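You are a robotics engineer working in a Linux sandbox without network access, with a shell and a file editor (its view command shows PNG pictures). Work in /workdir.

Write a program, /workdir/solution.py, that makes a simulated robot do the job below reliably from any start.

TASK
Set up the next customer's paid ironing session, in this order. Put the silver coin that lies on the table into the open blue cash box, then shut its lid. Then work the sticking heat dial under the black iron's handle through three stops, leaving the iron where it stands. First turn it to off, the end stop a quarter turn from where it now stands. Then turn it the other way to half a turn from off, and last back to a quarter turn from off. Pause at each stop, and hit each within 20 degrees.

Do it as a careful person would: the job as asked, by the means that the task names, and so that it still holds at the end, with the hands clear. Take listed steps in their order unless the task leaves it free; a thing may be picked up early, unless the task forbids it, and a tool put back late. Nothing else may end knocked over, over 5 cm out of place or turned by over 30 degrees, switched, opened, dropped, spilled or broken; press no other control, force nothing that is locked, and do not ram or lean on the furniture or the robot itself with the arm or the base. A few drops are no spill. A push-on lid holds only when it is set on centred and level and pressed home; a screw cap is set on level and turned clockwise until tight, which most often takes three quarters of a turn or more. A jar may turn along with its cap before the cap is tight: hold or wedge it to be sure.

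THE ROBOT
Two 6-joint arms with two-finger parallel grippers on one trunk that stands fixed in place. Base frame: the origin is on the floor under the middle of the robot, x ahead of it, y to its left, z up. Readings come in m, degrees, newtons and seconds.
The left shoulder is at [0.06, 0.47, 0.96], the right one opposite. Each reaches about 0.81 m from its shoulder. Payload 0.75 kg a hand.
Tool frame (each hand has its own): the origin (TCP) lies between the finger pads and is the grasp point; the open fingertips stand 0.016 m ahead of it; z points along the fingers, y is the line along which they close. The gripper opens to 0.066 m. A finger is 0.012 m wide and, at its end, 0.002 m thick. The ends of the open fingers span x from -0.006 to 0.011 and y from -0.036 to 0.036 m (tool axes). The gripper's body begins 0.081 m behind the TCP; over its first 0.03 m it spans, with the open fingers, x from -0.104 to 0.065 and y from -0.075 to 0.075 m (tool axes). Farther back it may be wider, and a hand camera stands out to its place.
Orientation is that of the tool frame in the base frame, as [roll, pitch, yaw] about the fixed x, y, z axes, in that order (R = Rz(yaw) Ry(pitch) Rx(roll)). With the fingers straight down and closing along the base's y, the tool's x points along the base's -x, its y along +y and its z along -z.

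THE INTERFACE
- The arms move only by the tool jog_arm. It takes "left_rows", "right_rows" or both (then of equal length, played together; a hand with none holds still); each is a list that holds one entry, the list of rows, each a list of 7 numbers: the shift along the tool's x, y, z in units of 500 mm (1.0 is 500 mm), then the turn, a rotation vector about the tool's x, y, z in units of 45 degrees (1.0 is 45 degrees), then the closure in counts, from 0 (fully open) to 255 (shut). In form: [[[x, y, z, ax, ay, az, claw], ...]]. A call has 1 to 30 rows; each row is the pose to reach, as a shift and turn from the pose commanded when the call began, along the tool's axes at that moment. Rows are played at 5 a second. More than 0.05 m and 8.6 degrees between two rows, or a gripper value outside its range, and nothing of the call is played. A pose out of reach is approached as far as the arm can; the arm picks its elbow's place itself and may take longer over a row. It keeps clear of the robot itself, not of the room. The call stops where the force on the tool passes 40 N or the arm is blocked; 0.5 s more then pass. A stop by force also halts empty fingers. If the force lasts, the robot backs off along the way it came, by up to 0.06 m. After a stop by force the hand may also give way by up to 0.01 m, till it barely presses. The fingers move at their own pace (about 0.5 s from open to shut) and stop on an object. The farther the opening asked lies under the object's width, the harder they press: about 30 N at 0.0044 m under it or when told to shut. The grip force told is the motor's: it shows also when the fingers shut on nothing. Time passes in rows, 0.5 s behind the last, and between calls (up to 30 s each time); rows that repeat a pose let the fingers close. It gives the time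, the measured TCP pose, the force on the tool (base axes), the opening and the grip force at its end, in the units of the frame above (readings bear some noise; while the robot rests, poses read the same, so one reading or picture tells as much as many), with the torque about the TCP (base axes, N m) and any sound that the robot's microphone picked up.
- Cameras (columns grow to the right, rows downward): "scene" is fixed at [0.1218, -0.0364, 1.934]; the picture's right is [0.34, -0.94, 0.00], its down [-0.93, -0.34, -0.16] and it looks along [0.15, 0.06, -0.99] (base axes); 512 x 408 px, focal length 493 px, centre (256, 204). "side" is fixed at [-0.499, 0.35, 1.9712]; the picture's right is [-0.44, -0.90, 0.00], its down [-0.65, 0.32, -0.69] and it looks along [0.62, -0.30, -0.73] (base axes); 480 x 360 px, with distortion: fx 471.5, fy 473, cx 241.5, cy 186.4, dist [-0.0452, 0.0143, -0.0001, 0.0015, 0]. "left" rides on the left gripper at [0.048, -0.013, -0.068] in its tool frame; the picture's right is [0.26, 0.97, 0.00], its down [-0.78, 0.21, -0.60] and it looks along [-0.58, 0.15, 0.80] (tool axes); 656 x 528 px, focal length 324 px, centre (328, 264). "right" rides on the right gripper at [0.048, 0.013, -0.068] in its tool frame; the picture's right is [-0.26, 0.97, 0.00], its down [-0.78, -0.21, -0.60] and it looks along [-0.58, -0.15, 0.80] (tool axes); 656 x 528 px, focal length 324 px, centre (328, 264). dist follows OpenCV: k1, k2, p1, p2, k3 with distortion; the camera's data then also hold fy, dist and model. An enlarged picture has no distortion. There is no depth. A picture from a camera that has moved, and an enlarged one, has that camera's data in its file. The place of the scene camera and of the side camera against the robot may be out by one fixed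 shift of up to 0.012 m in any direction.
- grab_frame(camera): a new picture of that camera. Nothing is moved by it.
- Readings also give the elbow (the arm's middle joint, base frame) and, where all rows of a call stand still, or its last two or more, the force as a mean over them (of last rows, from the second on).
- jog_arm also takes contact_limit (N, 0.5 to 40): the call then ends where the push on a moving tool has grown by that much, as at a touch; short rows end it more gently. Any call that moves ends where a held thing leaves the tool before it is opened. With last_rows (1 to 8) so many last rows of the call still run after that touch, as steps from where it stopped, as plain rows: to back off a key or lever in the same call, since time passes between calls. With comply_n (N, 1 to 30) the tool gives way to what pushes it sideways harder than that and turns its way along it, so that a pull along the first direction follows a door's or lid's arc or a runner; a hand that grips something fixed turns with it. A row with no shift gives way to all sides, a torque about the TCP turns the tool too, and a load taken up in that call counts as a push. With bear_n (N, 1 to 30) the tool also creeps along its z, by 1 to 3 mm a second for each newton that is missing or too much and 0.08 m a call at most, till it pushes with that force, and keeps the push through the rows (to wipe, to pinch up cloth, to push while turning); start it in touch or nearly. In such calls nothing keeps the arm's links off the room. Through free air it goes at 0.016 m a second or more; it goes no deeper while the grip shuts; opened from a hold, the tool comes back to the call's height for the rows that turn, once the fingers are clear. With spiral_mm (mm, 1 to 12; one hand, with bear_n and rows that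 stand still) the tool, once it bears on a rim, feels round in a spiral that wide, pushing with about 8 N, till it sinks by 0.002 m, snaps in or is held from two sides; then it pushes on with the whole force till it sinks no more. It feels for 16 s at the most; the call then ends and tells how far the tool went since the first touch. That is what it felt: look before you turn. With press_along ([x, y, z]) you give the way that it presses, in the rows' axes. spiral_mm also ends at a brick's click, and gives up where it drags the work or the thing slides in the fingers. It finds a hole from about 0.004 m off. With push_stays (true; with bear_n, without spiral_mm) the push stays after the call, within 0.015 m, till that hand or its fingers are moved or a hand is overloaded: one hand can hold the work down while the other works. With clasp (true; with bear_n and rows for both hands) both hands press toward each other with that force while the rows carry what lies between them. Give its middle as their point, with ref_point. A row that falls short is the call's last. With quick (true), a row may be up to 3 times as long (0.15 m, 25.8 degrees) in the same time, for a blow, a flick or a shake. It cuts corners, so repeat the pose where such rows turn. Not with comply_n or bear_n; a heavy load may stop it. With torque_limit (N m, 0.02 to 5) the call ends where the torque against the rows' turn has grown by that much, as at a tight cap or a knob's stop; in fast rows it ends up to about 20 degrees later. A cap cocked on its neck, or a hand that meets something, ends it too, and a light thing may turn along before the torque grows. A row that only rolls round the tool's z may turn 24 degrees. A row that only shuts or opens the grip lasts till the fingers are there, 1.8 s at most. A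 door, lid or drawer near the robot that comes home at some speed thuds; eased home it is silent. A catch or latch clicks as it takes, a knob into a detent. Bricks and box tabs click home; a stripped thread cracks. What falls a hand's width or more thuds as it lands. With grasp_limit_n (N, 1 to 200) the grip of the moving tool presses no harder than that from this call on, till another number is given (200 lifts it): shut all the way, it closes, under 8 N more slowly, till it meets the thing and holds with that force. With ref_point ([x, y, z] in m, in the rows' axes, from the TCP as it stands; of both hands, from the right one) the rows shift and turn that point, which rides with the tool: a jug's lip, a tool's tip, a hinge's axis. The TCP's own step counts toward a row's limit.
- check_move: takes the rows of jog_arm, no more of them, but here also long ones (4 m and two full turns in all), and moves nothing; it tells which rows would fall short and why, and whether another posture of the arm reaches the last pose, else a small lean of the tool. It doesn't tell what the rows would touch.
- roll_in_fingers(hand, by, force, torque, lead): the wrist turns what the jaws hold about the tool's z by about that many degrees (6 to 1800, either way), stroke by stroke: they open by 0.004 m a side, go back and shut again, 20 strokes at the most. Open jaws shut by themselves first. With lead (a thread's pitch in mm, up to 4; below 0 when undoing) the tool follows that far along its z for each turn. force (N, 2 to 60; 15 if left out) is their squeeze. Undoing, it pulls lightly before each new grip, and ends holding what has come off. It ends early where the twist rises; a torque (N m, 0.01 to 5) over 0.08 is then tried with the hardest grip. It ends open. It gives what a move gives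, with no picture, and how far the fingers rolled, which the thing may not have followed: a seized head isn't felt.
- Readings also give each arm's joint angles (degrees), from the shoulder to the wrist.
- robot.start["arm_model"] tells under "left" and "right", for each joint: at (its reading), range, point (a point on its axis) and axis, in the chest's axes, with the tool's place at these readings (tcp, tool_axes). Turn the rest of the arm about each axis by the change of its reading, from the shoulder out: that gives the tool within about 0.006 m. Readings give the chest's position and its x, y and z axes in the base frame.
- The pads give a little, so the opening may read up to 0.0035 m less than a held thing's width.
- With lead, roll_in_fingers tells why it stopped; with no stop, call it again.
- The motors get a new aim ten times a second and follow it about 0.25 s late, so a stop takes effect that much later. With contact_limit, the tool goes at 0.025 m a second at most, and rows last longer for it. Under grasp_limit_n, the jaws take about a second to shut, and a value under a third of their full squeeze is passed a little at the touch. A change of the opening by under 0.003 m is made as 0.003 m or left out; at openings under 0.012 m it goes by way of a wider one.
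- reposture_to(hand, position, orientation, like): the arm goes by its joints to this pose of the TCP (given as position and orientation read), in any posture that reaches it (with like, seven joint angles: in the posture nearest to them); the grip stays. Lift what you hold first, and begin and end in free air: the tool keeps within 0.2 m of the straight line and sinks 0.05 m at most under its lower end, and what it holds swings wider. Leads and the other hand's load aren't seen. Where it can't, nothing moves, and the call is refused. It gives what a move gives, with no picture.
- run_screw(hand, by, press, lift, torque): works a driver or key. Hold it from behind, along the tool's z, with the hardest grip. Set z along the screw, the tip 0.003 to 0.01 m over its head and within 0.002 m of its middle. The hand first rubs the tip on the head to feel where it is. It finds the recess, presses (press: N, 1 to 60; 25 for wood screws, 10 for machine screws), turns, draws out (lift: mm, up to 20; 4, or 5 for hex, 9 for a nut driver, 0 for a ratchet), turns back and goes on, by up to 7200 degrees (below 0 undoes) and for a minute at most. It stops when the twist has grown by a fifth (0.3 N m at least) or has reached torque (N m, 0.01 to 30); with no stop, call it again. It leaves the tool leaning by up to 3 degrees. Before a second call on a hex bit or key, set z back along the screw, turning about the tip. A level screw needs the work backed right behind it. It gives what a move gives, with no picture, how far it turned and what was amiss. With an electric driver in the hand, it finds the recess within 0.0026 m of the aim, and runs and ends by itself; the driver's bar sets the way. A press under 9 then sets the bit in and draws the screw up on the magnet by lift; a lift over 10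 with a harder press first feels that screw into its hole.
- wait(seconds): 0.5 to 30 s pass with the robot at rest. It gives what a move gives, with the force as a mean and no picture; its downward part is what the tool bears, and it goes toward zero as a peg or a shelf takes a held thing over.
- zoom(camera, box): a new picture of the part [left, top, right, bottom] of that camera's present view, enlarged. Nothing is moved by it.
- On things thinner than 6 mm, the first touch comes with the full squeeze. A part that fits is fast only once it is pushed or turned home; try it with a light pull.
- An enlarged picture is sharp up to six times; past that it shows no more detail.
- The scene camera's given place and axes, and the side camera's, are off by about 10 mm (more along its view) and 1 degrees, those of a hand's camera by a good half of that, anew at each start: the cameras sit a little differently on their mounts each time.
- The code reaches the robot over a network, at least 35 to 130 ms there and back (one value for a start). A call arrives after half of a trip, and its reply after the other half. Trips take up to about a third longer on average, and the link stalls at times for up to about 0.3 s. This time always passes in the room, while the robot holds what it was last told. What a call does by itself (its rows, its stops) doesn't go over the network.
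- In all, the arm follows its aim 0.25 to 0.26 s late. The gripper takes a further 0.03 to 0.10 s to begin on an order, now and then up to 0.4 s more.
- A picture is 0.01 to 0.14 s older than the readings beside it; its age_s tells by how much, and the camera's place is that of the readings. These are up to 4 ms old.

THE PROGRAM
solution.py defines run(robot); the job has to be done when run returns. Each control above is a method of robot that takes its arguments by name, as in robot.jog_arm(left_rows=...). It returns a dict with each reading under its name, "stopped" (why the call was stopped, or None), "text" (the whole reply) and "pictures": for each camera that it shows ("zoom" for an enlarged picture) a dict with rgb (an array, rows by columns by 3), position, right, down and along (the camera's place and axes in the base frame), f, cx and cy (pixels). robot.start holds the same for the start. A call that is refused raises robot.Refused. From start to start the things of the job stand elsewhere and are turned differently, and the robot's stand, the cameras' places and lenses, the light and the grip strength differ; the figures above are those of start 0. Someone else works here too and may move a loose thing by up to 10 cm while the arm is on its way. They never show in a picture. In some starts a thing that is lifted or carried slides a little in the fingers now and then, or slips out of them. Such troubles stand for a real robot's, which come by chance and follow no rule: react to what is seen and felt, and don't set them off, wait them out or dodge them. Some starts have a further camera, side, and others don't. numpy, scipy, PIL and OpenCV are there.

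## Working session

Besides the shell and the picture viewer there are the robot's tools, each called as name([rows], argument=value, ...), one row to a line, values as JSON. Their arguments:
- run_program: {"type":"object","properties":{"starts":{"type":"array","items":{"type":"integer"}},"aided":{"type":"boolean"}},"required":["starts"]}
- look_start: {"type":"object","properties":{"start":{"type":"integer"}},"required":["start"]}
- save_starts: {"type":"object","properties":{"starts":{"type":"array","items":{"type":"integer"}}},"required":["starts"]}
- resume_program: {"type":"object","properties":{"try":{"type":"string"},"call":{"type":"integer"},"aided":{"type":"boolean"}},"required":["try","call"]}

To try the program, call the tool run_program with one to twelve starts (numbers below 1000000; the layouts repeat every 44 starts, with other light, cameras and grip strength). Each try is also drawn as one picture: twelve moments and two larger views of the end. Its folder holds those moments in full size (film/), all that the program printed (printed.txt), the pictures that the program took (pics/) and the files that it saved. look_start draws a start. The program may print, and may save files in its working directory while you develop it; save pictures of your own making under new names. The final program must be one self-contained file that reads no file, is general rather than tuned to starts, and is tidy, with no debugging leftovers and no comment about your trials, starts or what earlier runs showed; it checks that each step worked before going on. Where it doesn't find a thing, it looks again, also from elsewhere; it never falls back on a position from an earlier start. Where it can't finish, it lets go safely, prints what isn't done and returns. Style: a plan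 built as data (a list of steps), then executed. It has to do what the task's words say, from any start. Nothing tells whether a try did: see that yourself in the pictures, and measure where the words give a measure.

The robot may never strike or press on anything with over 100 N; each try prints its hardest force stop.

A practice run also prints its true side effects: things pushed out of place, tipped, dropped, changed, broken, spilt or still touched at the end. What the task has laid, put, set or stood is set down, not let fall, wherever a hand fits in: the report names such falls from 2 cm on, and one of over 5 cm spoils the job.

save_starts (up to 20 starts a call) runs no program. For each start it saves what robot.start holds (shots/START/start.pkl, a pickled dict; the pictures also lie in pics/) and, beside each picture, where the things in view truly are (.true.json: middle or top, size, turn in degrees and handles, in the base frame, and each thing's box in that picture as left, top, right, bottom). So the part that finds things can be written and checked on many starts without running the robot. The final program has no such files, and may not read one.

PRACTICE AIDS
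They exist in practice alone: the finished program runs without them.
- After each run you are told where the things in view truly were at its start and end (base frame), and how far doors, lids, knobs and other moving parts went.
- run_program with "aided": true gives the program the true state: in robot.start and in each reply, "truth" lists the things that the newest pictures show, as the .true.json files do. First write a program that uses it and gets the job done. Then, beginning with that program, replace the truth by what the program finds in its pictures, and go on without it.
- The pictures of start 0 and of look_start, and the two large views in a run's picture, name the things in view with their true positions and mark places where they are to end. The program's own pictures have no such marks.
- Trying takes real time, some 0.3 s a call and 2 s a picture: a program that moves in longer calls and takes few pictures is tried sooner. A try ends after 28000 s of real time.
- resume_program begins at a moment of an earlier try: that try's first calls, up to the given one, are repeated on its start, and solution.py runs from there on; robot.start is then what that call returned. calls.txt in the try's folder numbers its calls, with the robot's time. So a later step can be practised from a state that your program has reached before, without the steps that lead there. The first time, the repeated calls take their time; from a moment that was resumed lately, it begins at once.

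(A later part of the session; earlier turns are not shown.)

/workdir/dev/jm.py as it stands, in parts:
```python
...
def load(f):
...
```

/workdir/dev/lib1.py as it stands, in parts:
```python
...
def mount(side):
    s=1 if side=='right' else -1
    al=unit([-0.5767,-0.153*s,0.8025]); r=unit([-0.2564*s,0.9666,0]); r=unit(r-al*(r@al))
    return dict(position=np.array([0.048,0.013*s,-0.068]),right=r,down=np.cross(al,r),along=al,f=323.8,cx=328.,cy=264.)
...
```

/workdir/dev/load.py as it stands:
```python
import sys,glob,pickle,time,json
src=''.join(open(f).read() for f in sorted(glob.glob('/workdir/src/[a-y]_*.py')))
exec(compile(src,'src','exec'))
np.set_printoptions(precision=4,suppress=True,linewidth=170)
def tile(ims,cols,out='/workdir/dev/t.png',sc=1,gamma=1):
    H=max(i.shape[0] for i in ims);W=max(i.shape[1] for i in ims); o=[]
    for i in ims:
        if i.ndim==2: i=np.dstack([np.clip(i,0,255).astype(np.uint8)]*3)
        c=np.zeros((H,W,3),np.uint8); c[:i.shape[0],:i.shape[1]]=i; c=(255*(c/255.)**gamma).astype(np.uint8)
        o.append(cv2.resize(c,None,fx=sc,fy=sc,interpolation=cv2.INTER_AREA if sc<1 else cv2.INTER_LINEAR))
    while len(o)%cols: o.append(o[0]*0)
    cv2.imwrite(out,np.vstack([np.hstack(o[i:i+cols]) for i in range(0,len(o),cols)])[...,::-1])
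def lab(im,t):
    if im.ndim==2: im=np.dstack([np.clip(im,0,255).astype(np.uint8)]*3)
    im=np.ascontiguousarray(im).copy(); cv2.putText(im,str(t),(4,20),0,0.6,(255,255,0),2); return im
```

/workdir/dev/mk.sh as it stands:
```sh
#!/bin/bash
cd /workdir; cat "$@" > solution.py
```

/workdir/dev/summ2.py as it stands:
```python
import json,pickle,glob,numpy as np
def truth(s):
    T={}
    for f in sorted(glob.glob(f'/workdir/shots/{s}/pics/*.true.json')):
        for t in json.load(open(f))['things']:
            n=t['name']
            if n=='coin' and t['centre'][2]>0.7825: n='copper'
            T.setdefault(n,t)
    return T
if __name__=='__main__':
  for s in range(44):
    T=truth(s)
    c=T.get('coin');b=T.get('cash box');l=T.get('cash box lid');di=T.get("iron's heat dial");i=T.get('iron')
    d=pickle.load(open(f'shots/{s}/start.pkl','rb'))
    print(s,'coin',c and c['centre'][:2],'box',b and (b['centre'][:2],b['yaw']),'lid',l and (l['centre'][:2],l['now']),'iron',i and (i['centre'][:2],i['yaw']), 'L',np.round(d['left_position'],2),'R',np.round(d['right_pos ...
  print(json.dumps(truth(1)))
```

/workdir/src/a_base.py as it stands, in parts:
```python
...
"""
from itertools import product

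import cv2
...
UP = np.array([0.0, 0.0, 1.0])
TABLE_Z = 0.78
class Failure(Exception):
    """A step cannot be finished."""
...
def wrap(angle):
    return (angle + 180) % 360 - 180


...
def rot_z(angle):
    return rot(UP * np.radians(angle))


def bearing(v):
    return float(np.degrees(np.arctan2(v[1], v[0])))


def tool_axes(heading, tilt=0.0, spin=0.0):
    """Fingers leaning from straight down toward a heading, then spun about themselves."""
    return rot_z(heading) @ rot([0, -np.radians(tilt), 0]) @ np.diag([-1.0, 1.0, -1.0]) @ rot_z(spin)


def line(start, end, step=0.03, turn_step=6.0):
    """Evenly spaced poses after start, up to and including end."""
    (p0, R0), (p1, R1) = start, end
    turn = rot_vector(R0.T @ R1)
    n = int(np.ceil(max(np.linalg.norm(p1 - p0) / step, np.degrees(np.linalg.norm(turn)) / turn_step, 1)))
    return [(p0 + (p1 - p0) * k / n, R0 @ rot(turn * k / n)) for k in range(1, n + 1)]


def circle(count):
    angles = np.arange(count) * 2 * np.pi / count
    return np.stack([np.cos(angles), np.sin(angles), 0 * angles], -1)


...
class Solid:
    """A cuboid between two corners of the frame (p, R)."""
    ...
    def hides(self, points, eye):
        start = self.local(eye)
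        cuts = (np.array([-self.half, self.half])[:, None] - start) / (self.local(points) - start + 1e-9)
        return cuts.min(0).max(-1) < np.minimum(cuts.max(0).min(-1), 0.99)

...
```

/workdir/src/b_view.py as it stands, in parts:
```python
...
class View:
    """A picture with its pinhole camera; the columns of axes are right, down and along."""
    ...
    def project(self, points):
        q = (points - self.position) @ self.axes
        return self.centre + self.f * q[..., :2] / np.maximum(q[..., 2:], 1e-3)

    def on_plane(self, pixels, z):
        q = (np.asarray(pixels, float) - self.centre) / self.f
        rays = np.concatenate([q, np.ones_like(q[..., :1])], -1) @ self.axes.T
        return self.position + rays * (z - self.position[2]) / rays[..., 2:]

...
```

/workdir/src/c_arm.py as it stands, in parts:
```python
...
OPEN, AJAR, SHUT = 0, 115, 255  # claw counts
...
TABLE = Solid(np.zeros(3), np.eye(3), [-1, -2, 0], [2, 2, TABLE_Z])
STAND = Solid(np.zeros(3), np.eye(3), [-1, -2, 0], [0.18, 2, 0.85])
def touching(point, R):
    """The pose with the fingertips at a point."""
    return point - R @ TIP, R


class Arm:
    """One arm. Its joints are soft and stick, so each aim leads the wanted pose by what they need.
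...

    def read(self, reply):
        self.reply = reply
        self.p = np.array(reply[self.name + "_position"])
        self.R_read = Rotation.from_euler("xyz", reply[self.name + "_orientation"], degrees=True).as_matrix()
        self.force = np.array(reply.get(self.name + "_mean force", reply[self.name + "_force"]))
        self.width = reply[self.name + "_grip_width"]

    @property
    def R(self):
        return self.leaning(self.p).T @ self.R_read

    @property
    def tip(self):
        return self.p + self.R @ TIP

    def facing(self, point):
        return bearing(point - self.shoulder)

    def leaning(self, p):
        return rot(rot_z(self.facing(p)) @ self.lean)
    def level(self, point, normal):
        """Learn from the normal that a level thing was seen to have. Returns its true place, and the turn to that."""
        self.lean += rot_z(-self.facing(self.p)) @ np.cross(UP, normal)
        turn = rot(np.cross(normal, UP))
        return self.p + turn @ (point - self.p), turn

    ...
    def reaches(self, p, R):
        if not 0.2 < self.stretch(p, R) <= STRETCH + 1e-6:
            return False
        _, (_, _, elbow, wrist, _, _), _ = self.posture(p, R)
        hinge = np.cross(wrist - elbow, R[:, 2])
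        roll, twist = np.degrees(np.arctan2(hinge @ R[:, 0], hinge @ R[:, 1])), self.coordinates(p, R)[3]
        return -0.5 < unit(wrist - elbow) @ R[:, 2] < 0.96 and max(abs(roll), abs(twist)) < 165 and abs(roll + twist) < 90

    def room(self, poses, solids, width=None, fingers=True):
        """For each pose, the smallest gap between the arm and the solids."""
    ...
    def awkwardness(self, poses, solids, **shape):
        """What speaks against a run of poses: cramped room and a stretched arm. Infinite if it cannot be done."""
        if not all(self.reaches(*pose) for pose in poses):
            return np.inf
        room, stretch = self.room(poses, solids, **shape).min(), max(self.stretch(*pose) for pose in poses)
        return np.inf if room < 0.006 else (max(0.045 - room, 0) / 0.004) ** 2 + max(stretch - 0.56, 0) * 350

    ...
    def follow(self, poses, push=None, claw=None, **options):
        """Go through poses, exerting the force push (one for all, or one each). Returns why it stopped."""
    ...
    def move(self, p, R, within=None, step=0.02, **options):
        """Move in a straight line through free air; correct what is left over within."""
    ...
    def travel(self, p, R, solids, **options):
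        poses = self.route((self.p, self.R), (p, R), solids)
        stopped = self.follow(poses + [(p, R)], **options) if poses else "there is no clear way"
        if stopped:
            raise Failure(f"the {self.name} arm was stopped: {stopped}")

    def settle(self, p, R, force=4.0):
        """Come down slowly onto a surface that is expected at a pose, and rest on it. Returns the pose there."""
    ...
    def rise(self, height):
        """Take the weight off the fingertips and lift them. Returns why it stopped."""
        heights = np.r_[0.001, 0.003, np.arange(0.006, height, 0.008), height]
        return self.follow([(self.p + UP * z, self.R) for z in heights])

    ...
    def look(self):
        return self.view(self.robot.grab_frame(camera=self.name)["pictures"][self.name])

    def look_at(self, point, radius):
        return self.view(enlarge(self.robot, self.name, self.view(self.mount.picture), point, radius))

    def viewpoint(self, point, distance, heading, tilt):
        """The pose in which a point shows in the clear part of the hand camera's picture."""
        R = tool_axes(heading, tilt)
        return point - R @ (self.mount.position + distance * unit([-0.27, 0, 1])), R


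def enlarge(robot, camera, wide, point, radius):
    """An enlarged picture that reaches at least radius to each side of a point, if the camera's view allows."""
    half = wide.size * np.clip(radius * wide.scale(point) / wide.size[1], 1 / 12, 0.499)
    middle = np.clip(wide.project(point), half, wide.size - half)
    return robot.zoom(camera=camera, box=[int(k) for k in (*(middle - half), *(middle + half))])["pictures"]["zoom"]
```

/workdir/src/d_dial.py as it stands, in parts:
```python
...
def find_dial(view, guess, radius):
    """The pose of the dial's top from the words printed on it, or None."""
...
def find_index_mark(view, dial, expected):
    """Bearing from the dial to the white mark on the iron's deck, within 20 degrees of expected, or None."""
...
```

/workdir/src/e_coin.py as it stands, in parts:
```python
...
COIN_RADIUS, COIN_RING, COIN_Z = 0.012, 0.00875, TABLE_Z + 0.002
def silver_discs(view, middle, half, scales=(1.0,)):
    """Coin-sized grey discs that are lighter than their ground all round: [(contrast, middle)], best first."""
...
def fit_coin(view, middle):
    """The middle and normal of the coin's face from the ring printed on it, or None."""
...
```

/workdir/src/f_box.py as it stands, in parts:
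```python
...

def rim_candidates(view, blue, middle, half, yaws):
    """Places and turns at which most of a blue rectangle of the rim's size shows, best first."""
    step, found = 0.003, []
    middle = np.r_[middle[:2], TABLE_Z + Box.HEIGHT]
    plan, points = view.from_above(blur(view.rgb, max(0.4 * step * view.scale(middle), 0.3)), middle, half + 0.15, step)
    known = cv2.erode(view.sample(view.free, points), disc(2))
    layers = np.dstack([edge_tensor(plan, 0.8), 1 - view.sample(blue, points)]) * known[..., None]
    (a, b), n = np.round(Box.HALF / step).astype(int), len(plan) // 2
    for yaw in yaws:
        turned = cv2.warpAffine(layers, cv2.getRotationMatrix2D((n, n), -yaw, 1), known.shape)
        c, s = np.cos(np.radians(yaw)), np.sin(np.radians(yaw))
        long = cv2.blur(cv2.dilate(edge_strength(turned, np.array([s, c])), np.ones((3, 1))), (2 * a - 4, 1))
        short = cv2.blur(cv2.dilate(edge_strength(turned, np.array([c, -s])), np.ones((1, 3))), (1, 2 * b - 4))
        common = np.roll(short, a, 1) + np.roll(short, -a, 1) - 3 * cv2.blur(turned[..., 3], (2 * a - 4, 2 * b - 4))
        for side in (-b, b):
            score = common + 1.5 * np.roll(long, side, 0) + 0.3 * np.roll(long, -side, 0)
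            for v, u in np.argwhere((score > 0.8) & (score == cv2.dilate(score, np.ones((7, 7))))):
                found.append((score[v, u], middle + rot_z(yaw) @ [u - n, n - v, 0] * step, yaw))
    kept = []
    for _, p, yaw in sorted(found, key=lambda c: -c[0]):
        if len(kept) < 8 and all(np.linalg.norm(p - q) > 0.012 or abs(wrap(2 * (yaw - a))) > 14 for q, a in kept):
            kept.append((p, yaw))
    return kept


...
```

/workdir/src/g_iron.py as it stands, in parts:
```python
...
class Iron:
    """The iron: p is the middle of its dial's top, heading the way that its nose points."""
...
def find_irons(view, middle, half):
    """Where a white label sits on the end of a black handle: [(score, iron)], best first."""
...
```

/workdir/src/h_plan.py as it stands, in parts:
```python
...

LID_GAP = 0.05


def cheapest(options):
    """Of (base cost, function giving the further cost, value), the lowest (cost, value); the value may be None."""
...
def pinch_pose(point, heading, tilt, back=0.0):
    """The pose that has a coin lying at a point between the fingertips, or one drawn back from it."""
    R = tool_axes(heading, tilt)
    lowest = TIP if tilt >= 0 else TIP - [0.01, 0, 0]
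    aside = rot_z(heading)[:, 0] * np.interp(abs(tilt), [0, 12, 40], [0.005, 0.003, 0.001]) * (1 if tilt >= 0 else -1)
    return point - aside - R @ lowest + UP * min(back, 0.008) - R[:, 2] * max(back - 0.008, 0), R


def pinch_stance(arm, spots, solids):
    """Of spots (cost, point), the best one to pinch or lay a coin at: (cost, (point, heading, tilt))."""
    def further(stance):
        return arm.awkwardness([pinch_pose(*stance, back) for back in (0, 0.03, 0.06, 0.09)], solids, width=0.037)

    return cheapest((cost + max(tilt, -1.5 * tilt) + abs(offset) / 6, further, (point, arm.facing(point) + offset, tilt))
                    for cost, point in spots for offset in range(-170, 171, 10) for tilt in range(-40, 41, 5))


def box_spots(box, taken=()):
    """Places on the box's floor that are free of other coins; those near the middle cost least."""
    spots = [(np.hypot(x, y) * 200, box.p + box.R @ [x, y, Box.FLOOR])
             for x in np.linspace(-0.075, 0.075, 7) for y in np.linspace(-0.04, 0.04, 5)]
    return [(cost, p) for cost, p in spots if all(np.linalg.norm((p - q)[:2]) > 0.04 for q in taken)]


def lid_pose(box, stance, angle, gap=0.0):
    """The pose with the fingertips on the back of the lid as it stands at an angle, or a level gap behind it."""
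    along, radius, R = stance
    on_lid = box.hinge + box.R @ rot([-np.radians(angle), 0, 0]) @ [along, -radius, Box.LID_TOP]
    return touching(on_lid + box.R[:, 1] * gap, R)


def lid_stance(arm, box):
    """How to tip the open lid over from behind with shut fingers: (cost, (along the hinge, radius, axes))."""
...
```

View /workdir/dev/t.png

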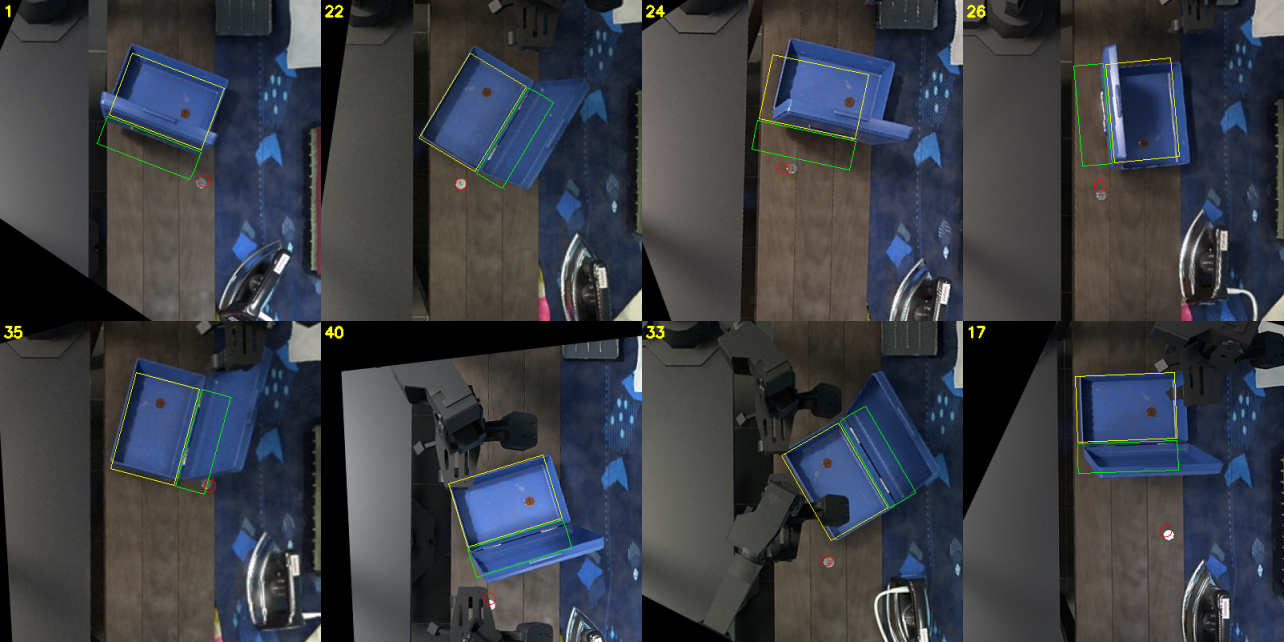

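```bash
cd /workdir/dev && cat > tc.py <<'E'
from tb import *
for s in range(44):
    d=pickle.load(open(f'/workdir/shots/{s}/start.pkl','rb')); T=truth(s); C=np.array(T['coin']['centre'])
    v=View(d['pictures']['scene']); t=time.time()
    f=silver_discs(v,np.array([0.37,0.0,COIN_Z]),0.35); f=[x for x in f if 0.18<x[1][0]<0.6]
    r=[i for i,x in enumerate(f) if np.linalg.norm(x[1]-C)<0.05]
    print(s,(r[0],round(float(f[r[0]][0]),2)) if r else None,[round(float(x[0]),2) for i,x in enumerate(f) if i not in r[:1]][:2],'side' in d['pictures'],np.round(d['left_position'],2),np.round(d['right_position'],2),v.position.round(2))
E
python tc.py; python - <<'E'
import pickle
d=pickle.load(open('/workdir/runs/010_start39/cal.pkl','rb'))
print(type(d), d.keys() if isinstance(d,dict) else len(d))
E
ls /workdir/runs/024_start4 /workdir/runs/024_start4/pics | head -30; cat /workdir/runs/024_start4/pics/$(ls /workdir/runs/024_start4/pics | grep json | sed -n 9p)
```

```text
0 (0, 0.29) [0.2, 0.2] True [0.29 0.3  1.15] [ 0.3  -0.47  1.16] [ 0.12 -0.04  1.93]
1 (0, 0.25) [0.23, 0.2] True [0.3  0.29 1.16] [ 0.3  -0.47  1.16] [ 0.17 -0.27  1.87]
2 (0, 0.63) [0.26, 0.23] True [0.28 0.08 1.11] [ 0.31 -0.18  1.14] [ 0.37 -0.    1.86]
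3 (0, 0.64) [0.32, 0.2] True [0.38 0.46 1.11] [ 0.3  -0.47  1.16] [0.14 0.03 1.95]
4 (0, 0.45) [0.39, 0.33] True [0.24 0.26 1.17] [ 0.3  -0.47  1.16] [ 0.21 -0.24  1.91]
5 (0, 0.39) [0.29, 0.17] True [0.35 0.33 1.11] [ 0.3  -0.47  1.16] [ 0.32 -0.3   1.88]
6 (0, 0.61) [0.16, 0.13] True [0.29 0.2  1.11] [ 0.28 -0.06  1.11] [0.39 0.15 1.82]
7 (0, 0.31) [0.19, 0.18] True [0.29 0.2  1.11] [ 0.29 -0.04  1.11] [0.4  0.45 2.19]
8 (0, 0.36) [0.29, 0.25] True [0.34 0.43 1.11] [ 0.3  -0.47  1.16] [0.39 0.19 1.93]
9 (0, 0.37) [0.29, 0.16] True [0.29 0.2  1.13] [ 0.28 -0.06  1.11] [ 0.28 -0.24  1.9 ]
10 (0, 0.56) [0.18, 0.16] True [0.3  0.19 1.11] [ 0.28 -0.08  1.11] [ 0.19 -0.27  1.81]
11 (0, 0.82) [0.51, 0.41] True [0.33 0.25 1.11] [ 0.29 -0.04  1.11] [ 0.26 -0.11  1.85]
12 (0, 0.4) [0.18, 0.12] True [0.31 0.4  1.18] [ 0.3  -0.47  1.16] [0.11 0.08 1.92]
13 (0, 0.47) [0.19, 0.19] True [0.28 0.09 1.11] [ 0.27 -0.1   1.11] [ 0.34 -0.13  1.88]
14 (0, 0.62) [0.27, 0.18] True [0.27 0.12 1.11] [ 0.27 -0.11  1.11] [ 0.15 -0.2   1.8 ]
15 (0, 0.4) [0.25, 0.18] True [0.29 0.3  1.15] [ 0.3  -0.47  1.16] [ 0.17 -0.25  1.9 ]
16 (0, 0.47) [0.4, 0.27] True [0.35 0.43 1.11] [ 0.3  -0.47  1.16] [-0.03 -0.03  1.87]
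17 (0, 0.71) [0.21, 0.15] True [0.34 0.32 1.11] [ 0.3  -0.47  1.16] [0.05 0.17 1.84]
18 (0, 0.54) [0.36, 0.31] True [0.3  0.18 1.11] [ 0.28 -0.09  1.11] [-0.07 -0.16  2.05]
19 (0, 0.49) [0.26, 0.17] True [0.3  0.29 1.14] [ 0.3  -0.47  1.16] [ 0.12 -0.11  1.9 ]
20 (0, 0.44) [0.22, 0.21] True [0.33 0.35 1.15] [ 0.3  -0.47  1.16] [0.32 0.21 1.91]
21 (0, 0.38) [0.31, 0.27] True [0.29 0.4  1.17] [ 0.3  -0.47  1.16] [-0.01 -0.04  1.86]
22 (0, 0.55) [0.15, 0.15] True [0.32 0.33 1.15] [ 0.3  -0.47  1.16] [0.09 0.09 1.88]
23 (0, 0.38) [0.28, 0.19] True [0.31 0.28 1.11] [ 0.3  -0.47  1.16] [ 0.26 -0.26  1.89]
24 (0, 0.36) [0.24, 0.22] True [0.31 0.28 1.16] [ 0.3  -0.47  1.16] [ 0.02 -0.21  1.83]
25 (0, 0.55) [0.23, 0.22] True [0.33 0.26 1.11] [ 0.29 -0.03  1.09] [ 0.15 -0.06  1.83]
26 (0, 0.46) [0.25, 0.24] True [0.34 0.36 1.11] [ 0.3  -0.47  1.16] [-0.11 -0.13  2.17]
27 (0, 0.6) [0.25, 0.22] True [0.32 0.3  1.17] [ 0.3  -0.47  1.16] [0.35 0.38 2.24]
28 (1, 0.48) [0.48, 0.29] True [0.32 0.27 1.11] [ 0.28 -0.07  1.11] [0.29 0.21 1.82]
29 (0, 0.66) [0.21, 0.14] True [0.31 0.34 1.11] [ 0.3  -0.47  1.16] [ 0.23 -0.08  1.93]
30 (0, 0.75) [0.63, 0.26] True [0.3  0.18 1.13] [ 0.28 -0.07  1.11] [ 0.28 -0.13  1.88]
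31 (0, 0.43) [0.22, 0.15] True [0.29 0.21 1.11] [ 0.28 -0.09  1.11] [ 0.   -0.1   1.83]
32 (0, 0.37) [0.14, 0.13] True [0.26 0.33 1.16] [ 0.3  -0.47  1.16] [0.14 0.01 1.95]
33 (1, 0.49) [0.57, 0.21] True [0.27 0.11 1.11] [ 0.28 -0.08  1.11] [ 0.27 -0.29  2.13]
34 (0, 0.56) [0.19, 0.16] True [0.32 0.16 1.11] [ 0.27 -0.11  1.11] [ 0.27 -0.23  1.83]
35 (0, 0.29) [0.2, 0.16] True [0.34 0.25 1.11] [ 0.3  -0.47  1.16] [ 0.02 -0.12  1.85]
36 (0, 0.65) [0.28, 0.19] True [0.29 0.21 1.11] [ 0.29 -0.05  1.11] [ 0.24 -0.11  1.87]
37 (0, 0.72) [0.31, 0.2] True [0.31 0.17 1.11] [ 0.27 -0.11  1.11] [-0.01 -0.05  1.82]
38 (0, 0.39) [0.21, 0.14] True [0.34 0.41 1.17] [ 0.3  -0.47  1.16] [0.13 0.02 1.93]
39 (0, 0.57) [0.32, 0.27] True [0.31 0.18 1.14] [ 0.27 -0.1   1.11] [0.25 0.11 1.8 ]
40 (3, 0.1) [0.41, 0.24] True [0.27 0.1  1.11] [ 0.29 -0.2   1.11] [ 0.24 -0.09  1.83]
41 (0, 0.35) [0.2, 0.16] True [0.31 0.18 1.11] [ 0.28 -0.07  1.11] [-0.12 -0.52  1.43]
42 (0, 0.53) [0.31, 0.28] True [0.32 0.27 1.11] [ 0.28 -0.08  1.11] [ 0.17 -0.26  2.11]
43 (0, 0.5) [0.28, 0.22] True [0.26 0.12 1.11] [ 0.28 -0.07  1.11] [ 0.42 -0.17  2.17]
<class 'dict'> dict_keys(['T', 'scene', 'iron', 'iron6', 'box', 'coin', 'views'])
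/workdir/runs/024_start4:
calls.txt
film
film.png
pics
printed.txt
solution.py

/workdir/runs/024_start4/pics:
000_left.json
000_left.png
000_right.json
000_right.png
000_scene.json
000_scene.png
000_side.json
000_side.png
005_zoom.json
005_zoom.png
008_zoom.json
008_zoom.png
017_zoom.json
017_zoom.png
026_zoom.json
026_zoom.png
028_zoom.json
028_zoom.png
037_zoom.json
037_zoom.png
045_zoom.json
{"position": [0.2578, 0.0231, 0.8653], "right": [0.7671, 0.6414, -0.0163], "down": [0.4584, -0.5301, 0.7134], "along": [0.4489, -0.5546, -0.7006], "f": 673.0, "cx": 370.6, "cy": 446.9, "age_s": 0.042}
```

```bash
cd /workdir && python - <<'E'
import re
s=open('src/h_plan.py').read()
old=s[s.index("def pinch_stance"):s.index("def box_spots")]
new='''def pinch_stance(arm, spots, solids):
    """Of spots (cost, point), the best one to pinch or lay a coin at: (cost, (point, heading, tilt))."""
    def further(stance):
        poses = [pinch_pose(*stance, back) for back in (0, 0.03, 0.06, 0.09)]
        if not arm.reaches(*poses[0]) or arm.room(poses[:1], [TABLE, STAND], fingers=False)[0] < 0.018:
            return np.inf
        return arm.awkwardness(poses, solids, width=0.037)

    return cheapest((cost + max(tilt, -1.5 * tilt) + abs(offset) / 6, further, (point, arm.facing(point) + offset, tilt))
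                    for cost, point in spots for offset in range(-170, 171, 10) for tilt in range(-35, 41, 5))


'''
s=s.replace(old,new)
s+='''

def dial_pose(dial, stance, angle, height=0.0):
    """The pose with the fingertips on the dial's top, at an angle from its open side, or drawn up and back."""
    side, heading = stance
    offset = rot_z(side) @ (rot_z(angle) @ [-DIAL_ARM, 0, height]) - rot_z(heading)[:, 0] * 0.7 * max(height, 0)
    return touching(dial + offset, tool_axes(heading, DIAL_TILT))


def dial_stance(arm, iron, solids):
    """How to reach in under the iron's handle: (cost, (bearing square to the iron, heading))."""
    def further(stance):
        poses = [dial_pose(iron.p, stance, *at) for at in ((-DIAL_SWING, 0), (DIAL_SWING, 0), (0, DIAL_HOVER))]
        return arm.awkwardness(poses, solids, width=0)

    sides = [iron.heading + turn for turn in (-90, 90)]
    return cheapest((abs(offset) + max(abs(wrap(side + offset - arm.facing(iron.p))) - 45, 0) * 2, further, (side, side + offset))
                    for side in sides for offset in range(-35, 36, 5))


def viewpoints(arm, point, distance, solids):
    """Poses from which the hand camera has a clear sight of a point, the most upright first."""
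    options = sorted(product(range(0, 41, 10), range(-150, 151, 30)), key=lambda o: o[0] + abs(o[1]) / 3)
    for tilt, offset in options:
        p, R = arm.viewpoint(point, distance, arm.facing(point) + offset, tilt)
        rim, eye = point + circle(6) * 0.03, p + R @ arm.mount.position
        if (arm.reaches(p, R) and arm.room([(p, R)], [*solids, TABLE], width=0.066)[0] > 0.04
                and not any(solid.hides(rim, eye).any() for solid in solids if solid.distance(point) > 0)):
            yield p, R
'''
s=s.replace("LID_GAP = 0.05\n","LID_GAP = 0.05\nDIAL_ARM, DIAL_TILT, DIAL_SWING, DIAL_HOVER = 0.0215, 42, 36, 0.04\n")
open('src/h_plan.py','w').write(s)
E
cat > src/i_job.py <<'E'


# ---------------------------------------------------------------- the job

BENCH = [np.array([0.37, y, TABLE_Z]) for y in (-0.15, 0.15)]
COIN_SCALES = (0.8, 0.87, 0.93, 1, 1.07, 1.15, 1.24)


def unknown_up_to(z):
    return [Solid(np.zeros(3), np.eye(3), [0.18, -1, 0], [1, 1, z])]


class Job:
    """What is known of the room, and the steps that change it."""

    def __init__(self, robot):
        self.robot = robot
        self.arms = [Arm(robot, name) for name in ("left", "right")]
        self.box = self.iron = self.coin = self.index = self.dial_arm = None

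    @property
    def solids(self):
        return (self.box.solids if self.box else unknown_up_to(1.0)) + (self.iron.solids if self.iron else unknown_up_to(0.89))

    # ---- making room and looking

    def park(self, arm):
        p = arm.shoulder * [0, 1.2, 0] + [0.25, 0, 1.17]
        if np.linalg.norm(arm.p - p) > 0.03:
            arm.travel(p, tool_axes(arm.facing(p)), self.solids)

    def use(self, arm):
        """Leave the table to one arm, or to none."""
        for other in self.arms:
            if other is not arm:
                self.park(other)

    def visit(self, arm, point, distance, count=3):
        """Go to places from which an arm's camera sees a point, one for each turn of the loop."""
        self.use(arm)
        visited = []
        for p, R in viewpoints(arm, point, distance, self.solids):
            if len(visited) < count and all(np.linalg.norm(p - q) > 0.3 * distance for q in visited):
                visited.append(p)
                arm.travel(p, R, self.solids)
                yield

    def views(self, spots, radius):
        """Pictures of the table around some spots: from the fixed cameras first, then from the hands."""
        self.use(None)
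        for camera, spot in product(("scene", "side"), spots):
            if camera in self.robot.start["pictures"]:
                yield View(enlarge(self.robot, camera, View(self.robot.start["pictures"][camera]), spot, radius)), spot
        for spot in spots:
            for arm in sorted(self.arms, key=lambda arm: np.linalg.norm(arm.shoulder - spot)):
                for _ in self.visit(arm, spot, 0.42, 2):
                    yield arm.look(), spot

    def find_box(self):
        for view, spot in self.views([np.array([0.38, 0.2, TABLE_Z])], 0.4):
            box = find_box(view, spot, 0.3)
            if box:
                self.box = Box(view.on_plane(view.project(box.p), TABLE_Z), rot_z(bearing(box.R[:, 0])), box.lid)
                log("box", self.box.p, bearing(box.R[:, 0]), box.lid, view.fits[0][0])
                return
        raise Failure("the cash box is nowhere to be seen")

    def find_iron(self):
        for view, spot in self.views([np.array([0.58, -0.22, TABLE_Z])], 0.3):
            for score, iron in find_irons(view, spot, 0.28)[:1]:
                log("iron", iron.p, iron.heading, score)
                if score > 0.7:
                    self.iron = iron
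                    return
        raise Failure("the iron is nowhere to be seen")

    def inspect_box(self, arm):
        """Look at the box with an arm's own camera, so that it is known as that arm reaches it."""
        for _ in self.visit(arm, self.box.p + UP * 0.1, 0.28):
            view = arm.look()
            box = find_box(view, self.box.p, 0.15)
            log("inspect", box and (box.p, bearing(box.R[:, 0]), box.lid, box.R[:, 2]), [round(f[0]) for f in view.fits[:3]])
            if box:
                p, turn = arm.level(box.p, box.R[:, 2])
                self.box = Box(np.r_[p[:2], TABLE_Z], rot_z(bearing(turn @ box.R[:, 0])), box.lid)
                log("  box", self.box.p, bearing(self.box.R[:, 0]), np.degrees(arm.lean))
                return
        self.find_box()
        raise Failure("the cash box is not where it was")

    # ---- the coin

    def coin_candidates(self):
        for view, spot in self.views(BENCH, 0.2):
            for contrast, middle in silver_discs(view, spot + UP * 0.002, 0.24)[:3]:
                if contrast > 0.22 and 0.19 < middle[0] < 0.6:
                    log("candidate", contrast, middle)
                    yield np.r_[middle[:2], TABLE_Z]

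    def sight_coin(self, arm, guess, radius):
        """The middle of the coin's underside as an arm's camera sees it near a guess, or None."""
        view = arm.look_at(guess, radius + 0.015)
        discs = silver_discs(view, guess + UP * 0.002, radius, COIN_SCALES)
        for contrast, middle in discs[:3]:
            face = fit_coin(view, middle)
            if face:
                coin = arm.level(*face)[0] - UP * 0.002
                log("  ring %.2f" % contrast, coin, np.degrees(arm.lean))
                return coin
        log("  no ring", discs[:1])
        if discs and discs[0][0] > 0.35:
            return view.on_plane(view.project(discs[0][1]), guess[2] + 0.002) - UP * 0.002
        return None

    def carrier(self, coin):
        """The arm that should pick up a coin, and whether it must leave it for the other arm."""
        options = []
        for arm in self.arms:
            pick = pinch_stance(arm, [(0, coin)], self.solids)[0]
            put = pinch_stance(arm, box_spots(self.box), self.solids)[0] if pick < np.inf else np.inf
            options += [(pick + put, arm, False), (pick + 75, arm, True)]
        log("carrier", [(round(float(min(c, 999))), a.name, r) for c, a, r in options])
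        cost, arm, relay = min(options, key=lambda option: option[0])
        if cost == np.inf:
            raise Failure("no hand fits in at the coin")
        return arm, relay

    def pinch(self, arm, coin):
        """Pick up a coin that the arm's camera has seen."""
        cost, stance = pinch_stance(arm, [(0, coin)], self.solids)
        if stance is None:
            raise Failure("the hand does not fit in at the coin")
        _, heading, tilt = stance
        log("pinch", arm.name, round(cost), round(wrap(heading - arm.facing(coin))), tilt)
        arm.travel(*pinch_pose(coin, heading, tilt, 0.09), self.solids, claw=AJAR)
        for back, radius, slack in ((0.09, 0.06, 0.025), (0.035, 0.03, 0.015), (0.012, 0.02, 0.012)):
            arm.move(*pinch_pose(coin, heading, tilt, back), within=0.003)
            seen = self.sight_coin(arm, coin, radius)
            if seen is None or np.linalg.norm((seen - coin)[:2]) > slack:
                raise Failure("the coin is not where it was")
            coin = seen
        for _ in range(3):
            arm.move(*pinch_pose(coin, heading, tilt, 0.006), within=0.0012, step=0.005)
            p, R = arm.settle(*pinch_pose(coin, heading, tilt))
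            between = arm.p - pinch_pose(np.zeros(3), heading, tilt)[0]
            seen = self.sight_coin(arm, between, 0.02)
            if seen is None:
                raise Failure("the coin is not between the fingers")
            miss = (seen - between) @ rot_z(heading)
            log("  miss", miss * 1000)
            if abs(miss[0]) < 0.002 and abs(miss[1]) < 0.005:
                break
            coin = np.r_[seen[:2], between[2]]
            arm.rise(0.006)
        arm.follow([(p - UP * 0.001, R)] * 2, push=-UP * 4, claw=SHUT)
        arm.rise(0.012)
        log("  width", arm.width)
        if not arm.holds_coin:
            raise Failure("the fingers missed the coin")
        arm.move(*pinch_pose(coin, heading, tilt, 0.05))

    def lay(self, arm, spots):
        """Set the held coin down on the best of some spots, and see it lie there."""
        cost, stance = pinch_stance(arm, spots, self.solids)
        if stance is None:
            raise Failure("the hand does not fit in to lay the coin down")
        spot, heading, tilt = stance
        log("lay", arm.name, round(cost), spot, round(wrap(heading - arm.facing(spot))), tilt)
        arm.travel(*pinch_pose(*stance, 0.09), self.solids)
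        arm.look()
        arm.move(*pinch_pose(*stance, 0.02), within=0.004, step=0.015)
        p, R = arm.settle(*pinch_pose(*stance))
        log("  rests", (p - pinch_pose(*stance)[0]) * 1000, arm.width)
        if not arm.holds_coin:
            raise Failure("the coin slipped from the fingers")
        arm.follow([(p + UP * 0.0005, R)] * 2)
        arm.follow([(p + UP * 0.001, R)] * 3, claw=AJAR)
        arm.move(*pinch_pose(*stance, 0.03), step=0.008)
        arm.move(*pinch_pose(*stance, 0.09))
        self.coin = self.sight_coin(arm, spot, 0.035)
        if self.coin is None:
            raise Failure("the coin is not to be seen where it was laid")

    def relay_spots(self, taker):
        spots = [np.array([x, y, TABLE_Z]) for x in (0.29, 0.35, 0.41) for y in np.arange(-0.18, 0.13, 0.05)]
        free = [p for p in spots if self.box.body.distance(p) > 0.05]
        return [option for option in ((pinch_stance(taker, [(0, p)], self.solids)[0], p) for p in free) if option[0] < np.inf]

    def pick_up_coin(self):
        """Find the coin and take it. Returns the arm that has it, and whether that is to hand it on."""
        for guess in chain([] if self.coin is None else [self.coin], self.coin_candidates()):
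            arm, relay = self.carrier(guess)
            self.inspect_box(arm)
            for _ in self.visit(arm, guess, 0.25, 2):
                self.coin = self.sight_coin(arm, guess, 0.13)
                if self.coin is not None:
                    self.pinch(arm, self.coin)
                    return arm, relay
        raise Failure("the coin is nowhere to be seen")

    def put_coin_in_box(self):
        arm, relay = self.pick_up_coin()
        if relay:
            self.lay(arm, self.relay_spots(next(other for other in self.arms if other is not arm)))
            arm, _ = self.pick_up_coin()
        self.lay(arm, box_spots(self.box, [self.box.p + self.box.R @ [-0.057, 0, 0]]))

    # ---- the lid

    def shut_lid(self):
        arm = min(self.arms, key=lambda arm: lid_stance(arm, self.box)[0])
        self.inspect_box(arm)
        box, clicks = self.box, arm.clicks
        cost, stance = lid_stance(arm, box)
        if stance is None:
            raise Failure("no hand fits in behind the lid")
        log("lid", arm.name, round(cost), stance[:2])
        p, R = lid_pose(box, stance, box.lid, LID_GAP)
        arm.travel(p - R[:, 2] * 0.04, R, self.solids, claw=SHUT)
        arm.move(p, R)
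        arm.move(*lid_pose(box, stance, box.lid, 0.015), step=0.01)
        for angles in np.arange(box.lid + 4, 53, -2).reshape(4, -1):
            stopped = arm.follow([lid_pose(box, stance, angle) for angle in angles])
            log("  ", angles[-1], stopped, arm.clicks - clicks)
            if stopped or arm.clicks > clicks:
                break
        arm.rise(0.03)
        self.inspect_box(arm)
        if self.box.lid:
            raise Failure("the lid is still open")

    # ---- the dial

    def read_dial(self, arm, radius):
        """Learn where the dial is, and return its angle from off."""
        view = arm.look_at(self.iron.p, radius + 0.028)
        dial = find_dial(view, self.iron.p, radius)
        if dial is None:
            log("  no dial", view.quality)
            return None
        silk = bearing(dial[1][:, 0])
        mark = find_index_mark(view, dial, silk if self.index is None else self.index)
        self.index = mark if mark is not None else silk if self.index is None else self.index
        heading = min((self.index, self.index + 180), key=lambda h: abs(wrap(h - self.iron.heading)))
        self.iron = Iron(arm.level(dial[0], dial[1][:, 2])[0], heading)
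        log("  dial", self.iron.p, "index %.1f" % self.index, mark is not None, "angle %.1f" % (wrap(silk - self.index) + 90), "q %.1f" % view.quality, now(arm))
        return wrap(silk - self.index) + 90

    def reach_dial(self):
        """Bring shut fingertips to hover beside the dial."""
        arm = min(self.arms, key=lambda arm: dial_stance(arm, self.iron, self.box.solids)[0])
        self.use(arm)
        for distance in (0.22, 0.17, 0.26):
            _, stance = dial_stance(arm, self.iron, self.box.solids)
            if stance is None:
                break
            arm.travel(*arm.viewpoint(self.iron.p, distance, stance[1], 30), self.solids, claw=SHUT)
            if self.read_dial(arm, 0.06) is not None:
                cost, self.stance = dial_stance(arm, self.iron, self.box.solids)
                log("dial", arm.name, round(cost), self.stance, arm.facing(self.iron.p))
                arm.move(*dial_pose(self.iron.p, self.stance, 0, DIAL_HOVER))
                self.dial_arm = arm
                return
        self.find_iron()
        raise Failure("the dial is not to be seen")

    def stroke(self, arm, turn):
        """Drag the dial's top round with the fingertips, by about an angle."""
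        swing = np.clip(turn / 0.87 / 2, -DIAL_SWING, DIAL_SWING)

        def at(angle, height):
            return dial_pose(self.iron.p, self.stance, angle, height)

        arm.move(*at(-swing, 0.015))
        arm.move(*at(-swing, 0.006), within=0.0015, step=0.008)
        down = [at(-swing, height) for height in (0.003, 0, -0.001, -0.001)]
        round_ = [at(angle, -0.001) for angle in [*np.linspace(-swing, swing, 9)[1:], swing]]
        stopped = arm.follow(down, push=np.outer([0, 0, 0.5, 1], -UP * 5)) or arm.follow(round_, push=-UP * 5)
        if stopped:
            raise Failure(f"the {arm.name} arm was stopped: {stopped}")
        arm.follow([at(swing, height) for height in (0.001, 0.004, 0.008, 0.016)])
        arm.move(*at(0, DIAL_HOVER))

    def turn_dial(self, target):
        if self.dial_arm is None:
            self.reach_dial()
        for _ in range(10):
            angle = self.read_dial(self.dial_arm, 0.022)
            if angle is None:
                raise Failure("the dial cannot be read")
            if abs(target - angle) < 8:
                self.robot.wait(seconds=2.5)
                return
            strokes = np.ceil(abs(target - angle) / (2 * 0.87 * DIAL_SWING))
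            self.stroke(self.dial_arm, (target - angle) / strokes)
        raise Failure("the dial does not follow")

    # ---- ending a step

    def back_out(self):
        """Draw the hands back from whatever they are near."""
        self.dial_arm = None
        for arm in self.arms:
            if arm.room([(arm.p, arm.R)], [*self.solids, TABLE])[0] < 0.03 and arm.p[2] < 1.05:
                arm.rise(0.008)
                arm.follow(line((arm.p, arm.R), (arm.p - arm.R[:, 2] * 0.06, arm.R), 0.015))

    def clear_hands(self):
        self.back_out()
        self.use(None)


Step = namedtuple("Step", "goal action arguments tries")

PLAN = [
    Step("find the cash box", Job.find_box, (), 1),
    Step("find the iron", Job.find_iron, (), 1),
    Step("put the coin into the cash box", Job.put_coin_in_box, (), 6),
    Step("shut the lid", Job.shut_lid, (), 3),
    Step("turn the dial to off", Job.turn_dial, (0,), 3),
    Step("turn the dial to half a turn from off", Job.turn_dial, (180,), 3),
    Step("turn the dial back to a quarter turn from off", Job.turn_dial, (90,), 3),
    Step("take the hands clear", Job.clear_hands, (), 2),
]


def attempt(job, step):
    for _ in range(step.tries):
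        try:
            step.action(job, *step.arguments)
            return True
        except (Failure, job.robot.Refused) as trouble:
            print(f"Trying to {step.goal}: {trouble}.")
            job.back_out()
    return False


def run(robot):
    job = Job(robot)
    for done, step in enumerate(PLAN):
        if not attempt(job, step):
            print("Not done: " + "; ".join(step.goal for step in PLAN[done:]) + ".")
            attempt(job, PLAN[-1])
            return
    print("Done.")
E
cat > dev/log.py <<'E'


import os
def _fmt(x):
    if isinstance(x,(float,np.floating)): return '%.3g'%x if abs(x)<100 else '%.0f'%x
    if isinstance(x,np.ndarray): return '['+' '.join('%.3f'%k if np.abs(x).max()<1.3 else '%.1f'%k for k in x.ravel())+']'
    if isinstance(x,(tuple,list)): return '('+' '.join(_fmt(k) for k in x)+')'
    return str(x)
def log(*a):
    with open('log.txt','a') as f: f.write(' '.join(_fmt(x) for x in a)+'\n')
def now(arm):
    return [t.get('now') for t in arm.reply.get('truth',[]) if 'dial' in t['name']][:1]
import builtins
def print(*a):
    builtins.print(*a); log('!!',*a)
E
python - <<'E'
s=open('/workdir/src/a_base.py').read()
s=s.replace("from itertools import product\n","from collections import namedtuple\nfrom itertools import chain, product\n")
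open('/workdir/src/a_base.py','w').write(s)
s=open('/workdir/src/c_arm.py').read()
s=s.replace('''    def facing(self, point):''','''    @property
    def holds_coin(self):
        return self.claw == SHUT and self.width > 0.02

    def facing(self, point):''')
open('/workdir/src/c_arm.py','w').write(s)
E
dev/mk.sh src/[a-i]_*.py dev/log.py && python -c "import solution"
```

```text
(no output)
```

run_program(starts=[4], aided=true)

```text
start 4: the program ran to its end; ended at 221 s after 144 calls; force stops 0; side effects: none; picture: runs/025_start4/film.png
truly, at the start (base frame, m): coin middle [0.292, -0.023, 0.781], turned 109.0 degrees; cash box middle [0.354, 0.295, 0.806], turned 7.0 degrees; cash box lid middle [0.337, 0.424, 0.914], turned to 105.0 degrees (shut 0.0, open 105.0); iron's heat dial middle [0.57, -0.194, 0.832], turned to 90.0 degrees (shut 0.0, open 270.0); coin middle [0.296, 0.293, 0.785], turned 17.0 degrees
truly, at the end (base frame, m): coin middle [0.357, 0.29, 0.785], turned 122.0 degrees; cash box middle [0.354, 0.295, 0.806], turned 7.0 degrees; cash box lid middle [0.354, 0.293, 0.856], turned to -0.0 degrees (shut 0.0, open 105.0); iron's heat dial middle [0.57, -0.194, 0.832], turned to 82.7 degrees (shut 0.0, open 270.0)
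truly, parts that move: cash box lid turns from 0 (shut) to 105 (open) degrees: 105 at the start, -0 to 105 on the way, -0 at the end; iron's heat dial turns from 0 (shut) to 270 (open) degrees: 90 at the start, -0 to 172.5 on the way, 82.7 at the end
Done.
```

```bash
cd /workdir && cat runs/025_start4/log.txt; ls runs/025_start4
```

```text
box [0.353 0.289 0.780] 7.96 105 78.6
iron [0.564 -0.194 0.836] 68 1.32
candidate 0.5 [0.291 -0.025 0.782]
carrier ((17 left False) (76 left True) (999 right False) (75 right True))
inspect ([0.356 0.307 0.780] 7.55 105 [0.003 -0.046 0.999]) (56 56 56)
  box [0.357 0.293 0.780] 7.56 [2.2 1.5 0.0]
  no ring ((0.662 [0.292 -0.018 0.797]))
pinch left 1 0 0
  no ring ((0.678 [0.293 -0.022 0.782]))
  no ring ((0.72 [0.294 -0.021 0.782]))
  ring 0.71 [0.294 -0.020 0.780] [1.4 0.8 0.0]
  ring 0.55 [0.294 -0.020 0.780] [1.0 1.5 0.0]
  miss [0.7 -1.4 0.3]
  width 0.0229
lay left 16 [0.357 0.293 0.784] -20 0
  rests [0.000 0.000 -0.200] 0.0229
  ring 0.35 [0.356 0.294 0.784] [1.238 -0.291 0.000]
inspect ([0.351 0.301 0.778] 7.28 105 [0.003 -0.025 1.000]) (53 53 53)
  box [0.352 0.293 0.780] 7.28 [2.4 0.6 0.0]
lid left 25 (0 0.15)
   97 None 0
   83 None 0
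   69 None 0
   55 None 1
inspect None (17 17 17)
inspect ([0.347 0.293 0.783] 6.78 0 [0.018 0.019 1.000]) (22 22 22)
  box [0.352 0.298 0.780] 6.79 [1.1 1.3 0.0]
  dial [0.565 -0.176 0.839] index 73.0 True angle 89.5 q 2.2 (90)
dial right 4 (-17 -17) 30.2
  dial [0.563 -0.174 0.838] index 74.0 True angle 89.7 q 2.3 (90)
  dial [0.562 -0.173 0.839] index 74.0 False angle 37.6 q 2.7 (37.8)
  dial [0.562 -0.173 0.839] index 74.0 False angle 0.0 q 2.2 (0)
  dial [0.563 -0.173 0.838] index 74.0 False angle -0.0 q 2.3 (0)
  dial [0.563 -0.173 0.839] index 74.0 False angle 44.0 q 2.8 (44.3)
  dial [0.563 -0.173 0.839] index 74.0 False angle 80.3 q 2.2 (80.7)
  dial [0.563 -0.174 0.838] index 74.0 False angle 121.0 q 2.9 (121)
  dial [0.563 -0.173 0.839] index 74.0 False angle 172.2 q 2.3 (172)
  dial [0.563 -0.174 0.836] index 74.0 False angle 172.2 q 2.3 (172)
  dial [0.563 -0.173 0.838] index 74.0 False angle 126.2 q 2.9 (126)
  dial [0.563 -0.173 0.838] index 74.0 False angle 78.4 q 2.2 (78.8)
  dial [0.563 -0.173 0.838] index 74.0 False angle 82.3 q 2.3 (82.7)
!! Done.
calls.txt
film
film.png
log.txt
pics
printed.txt
solution.py
```

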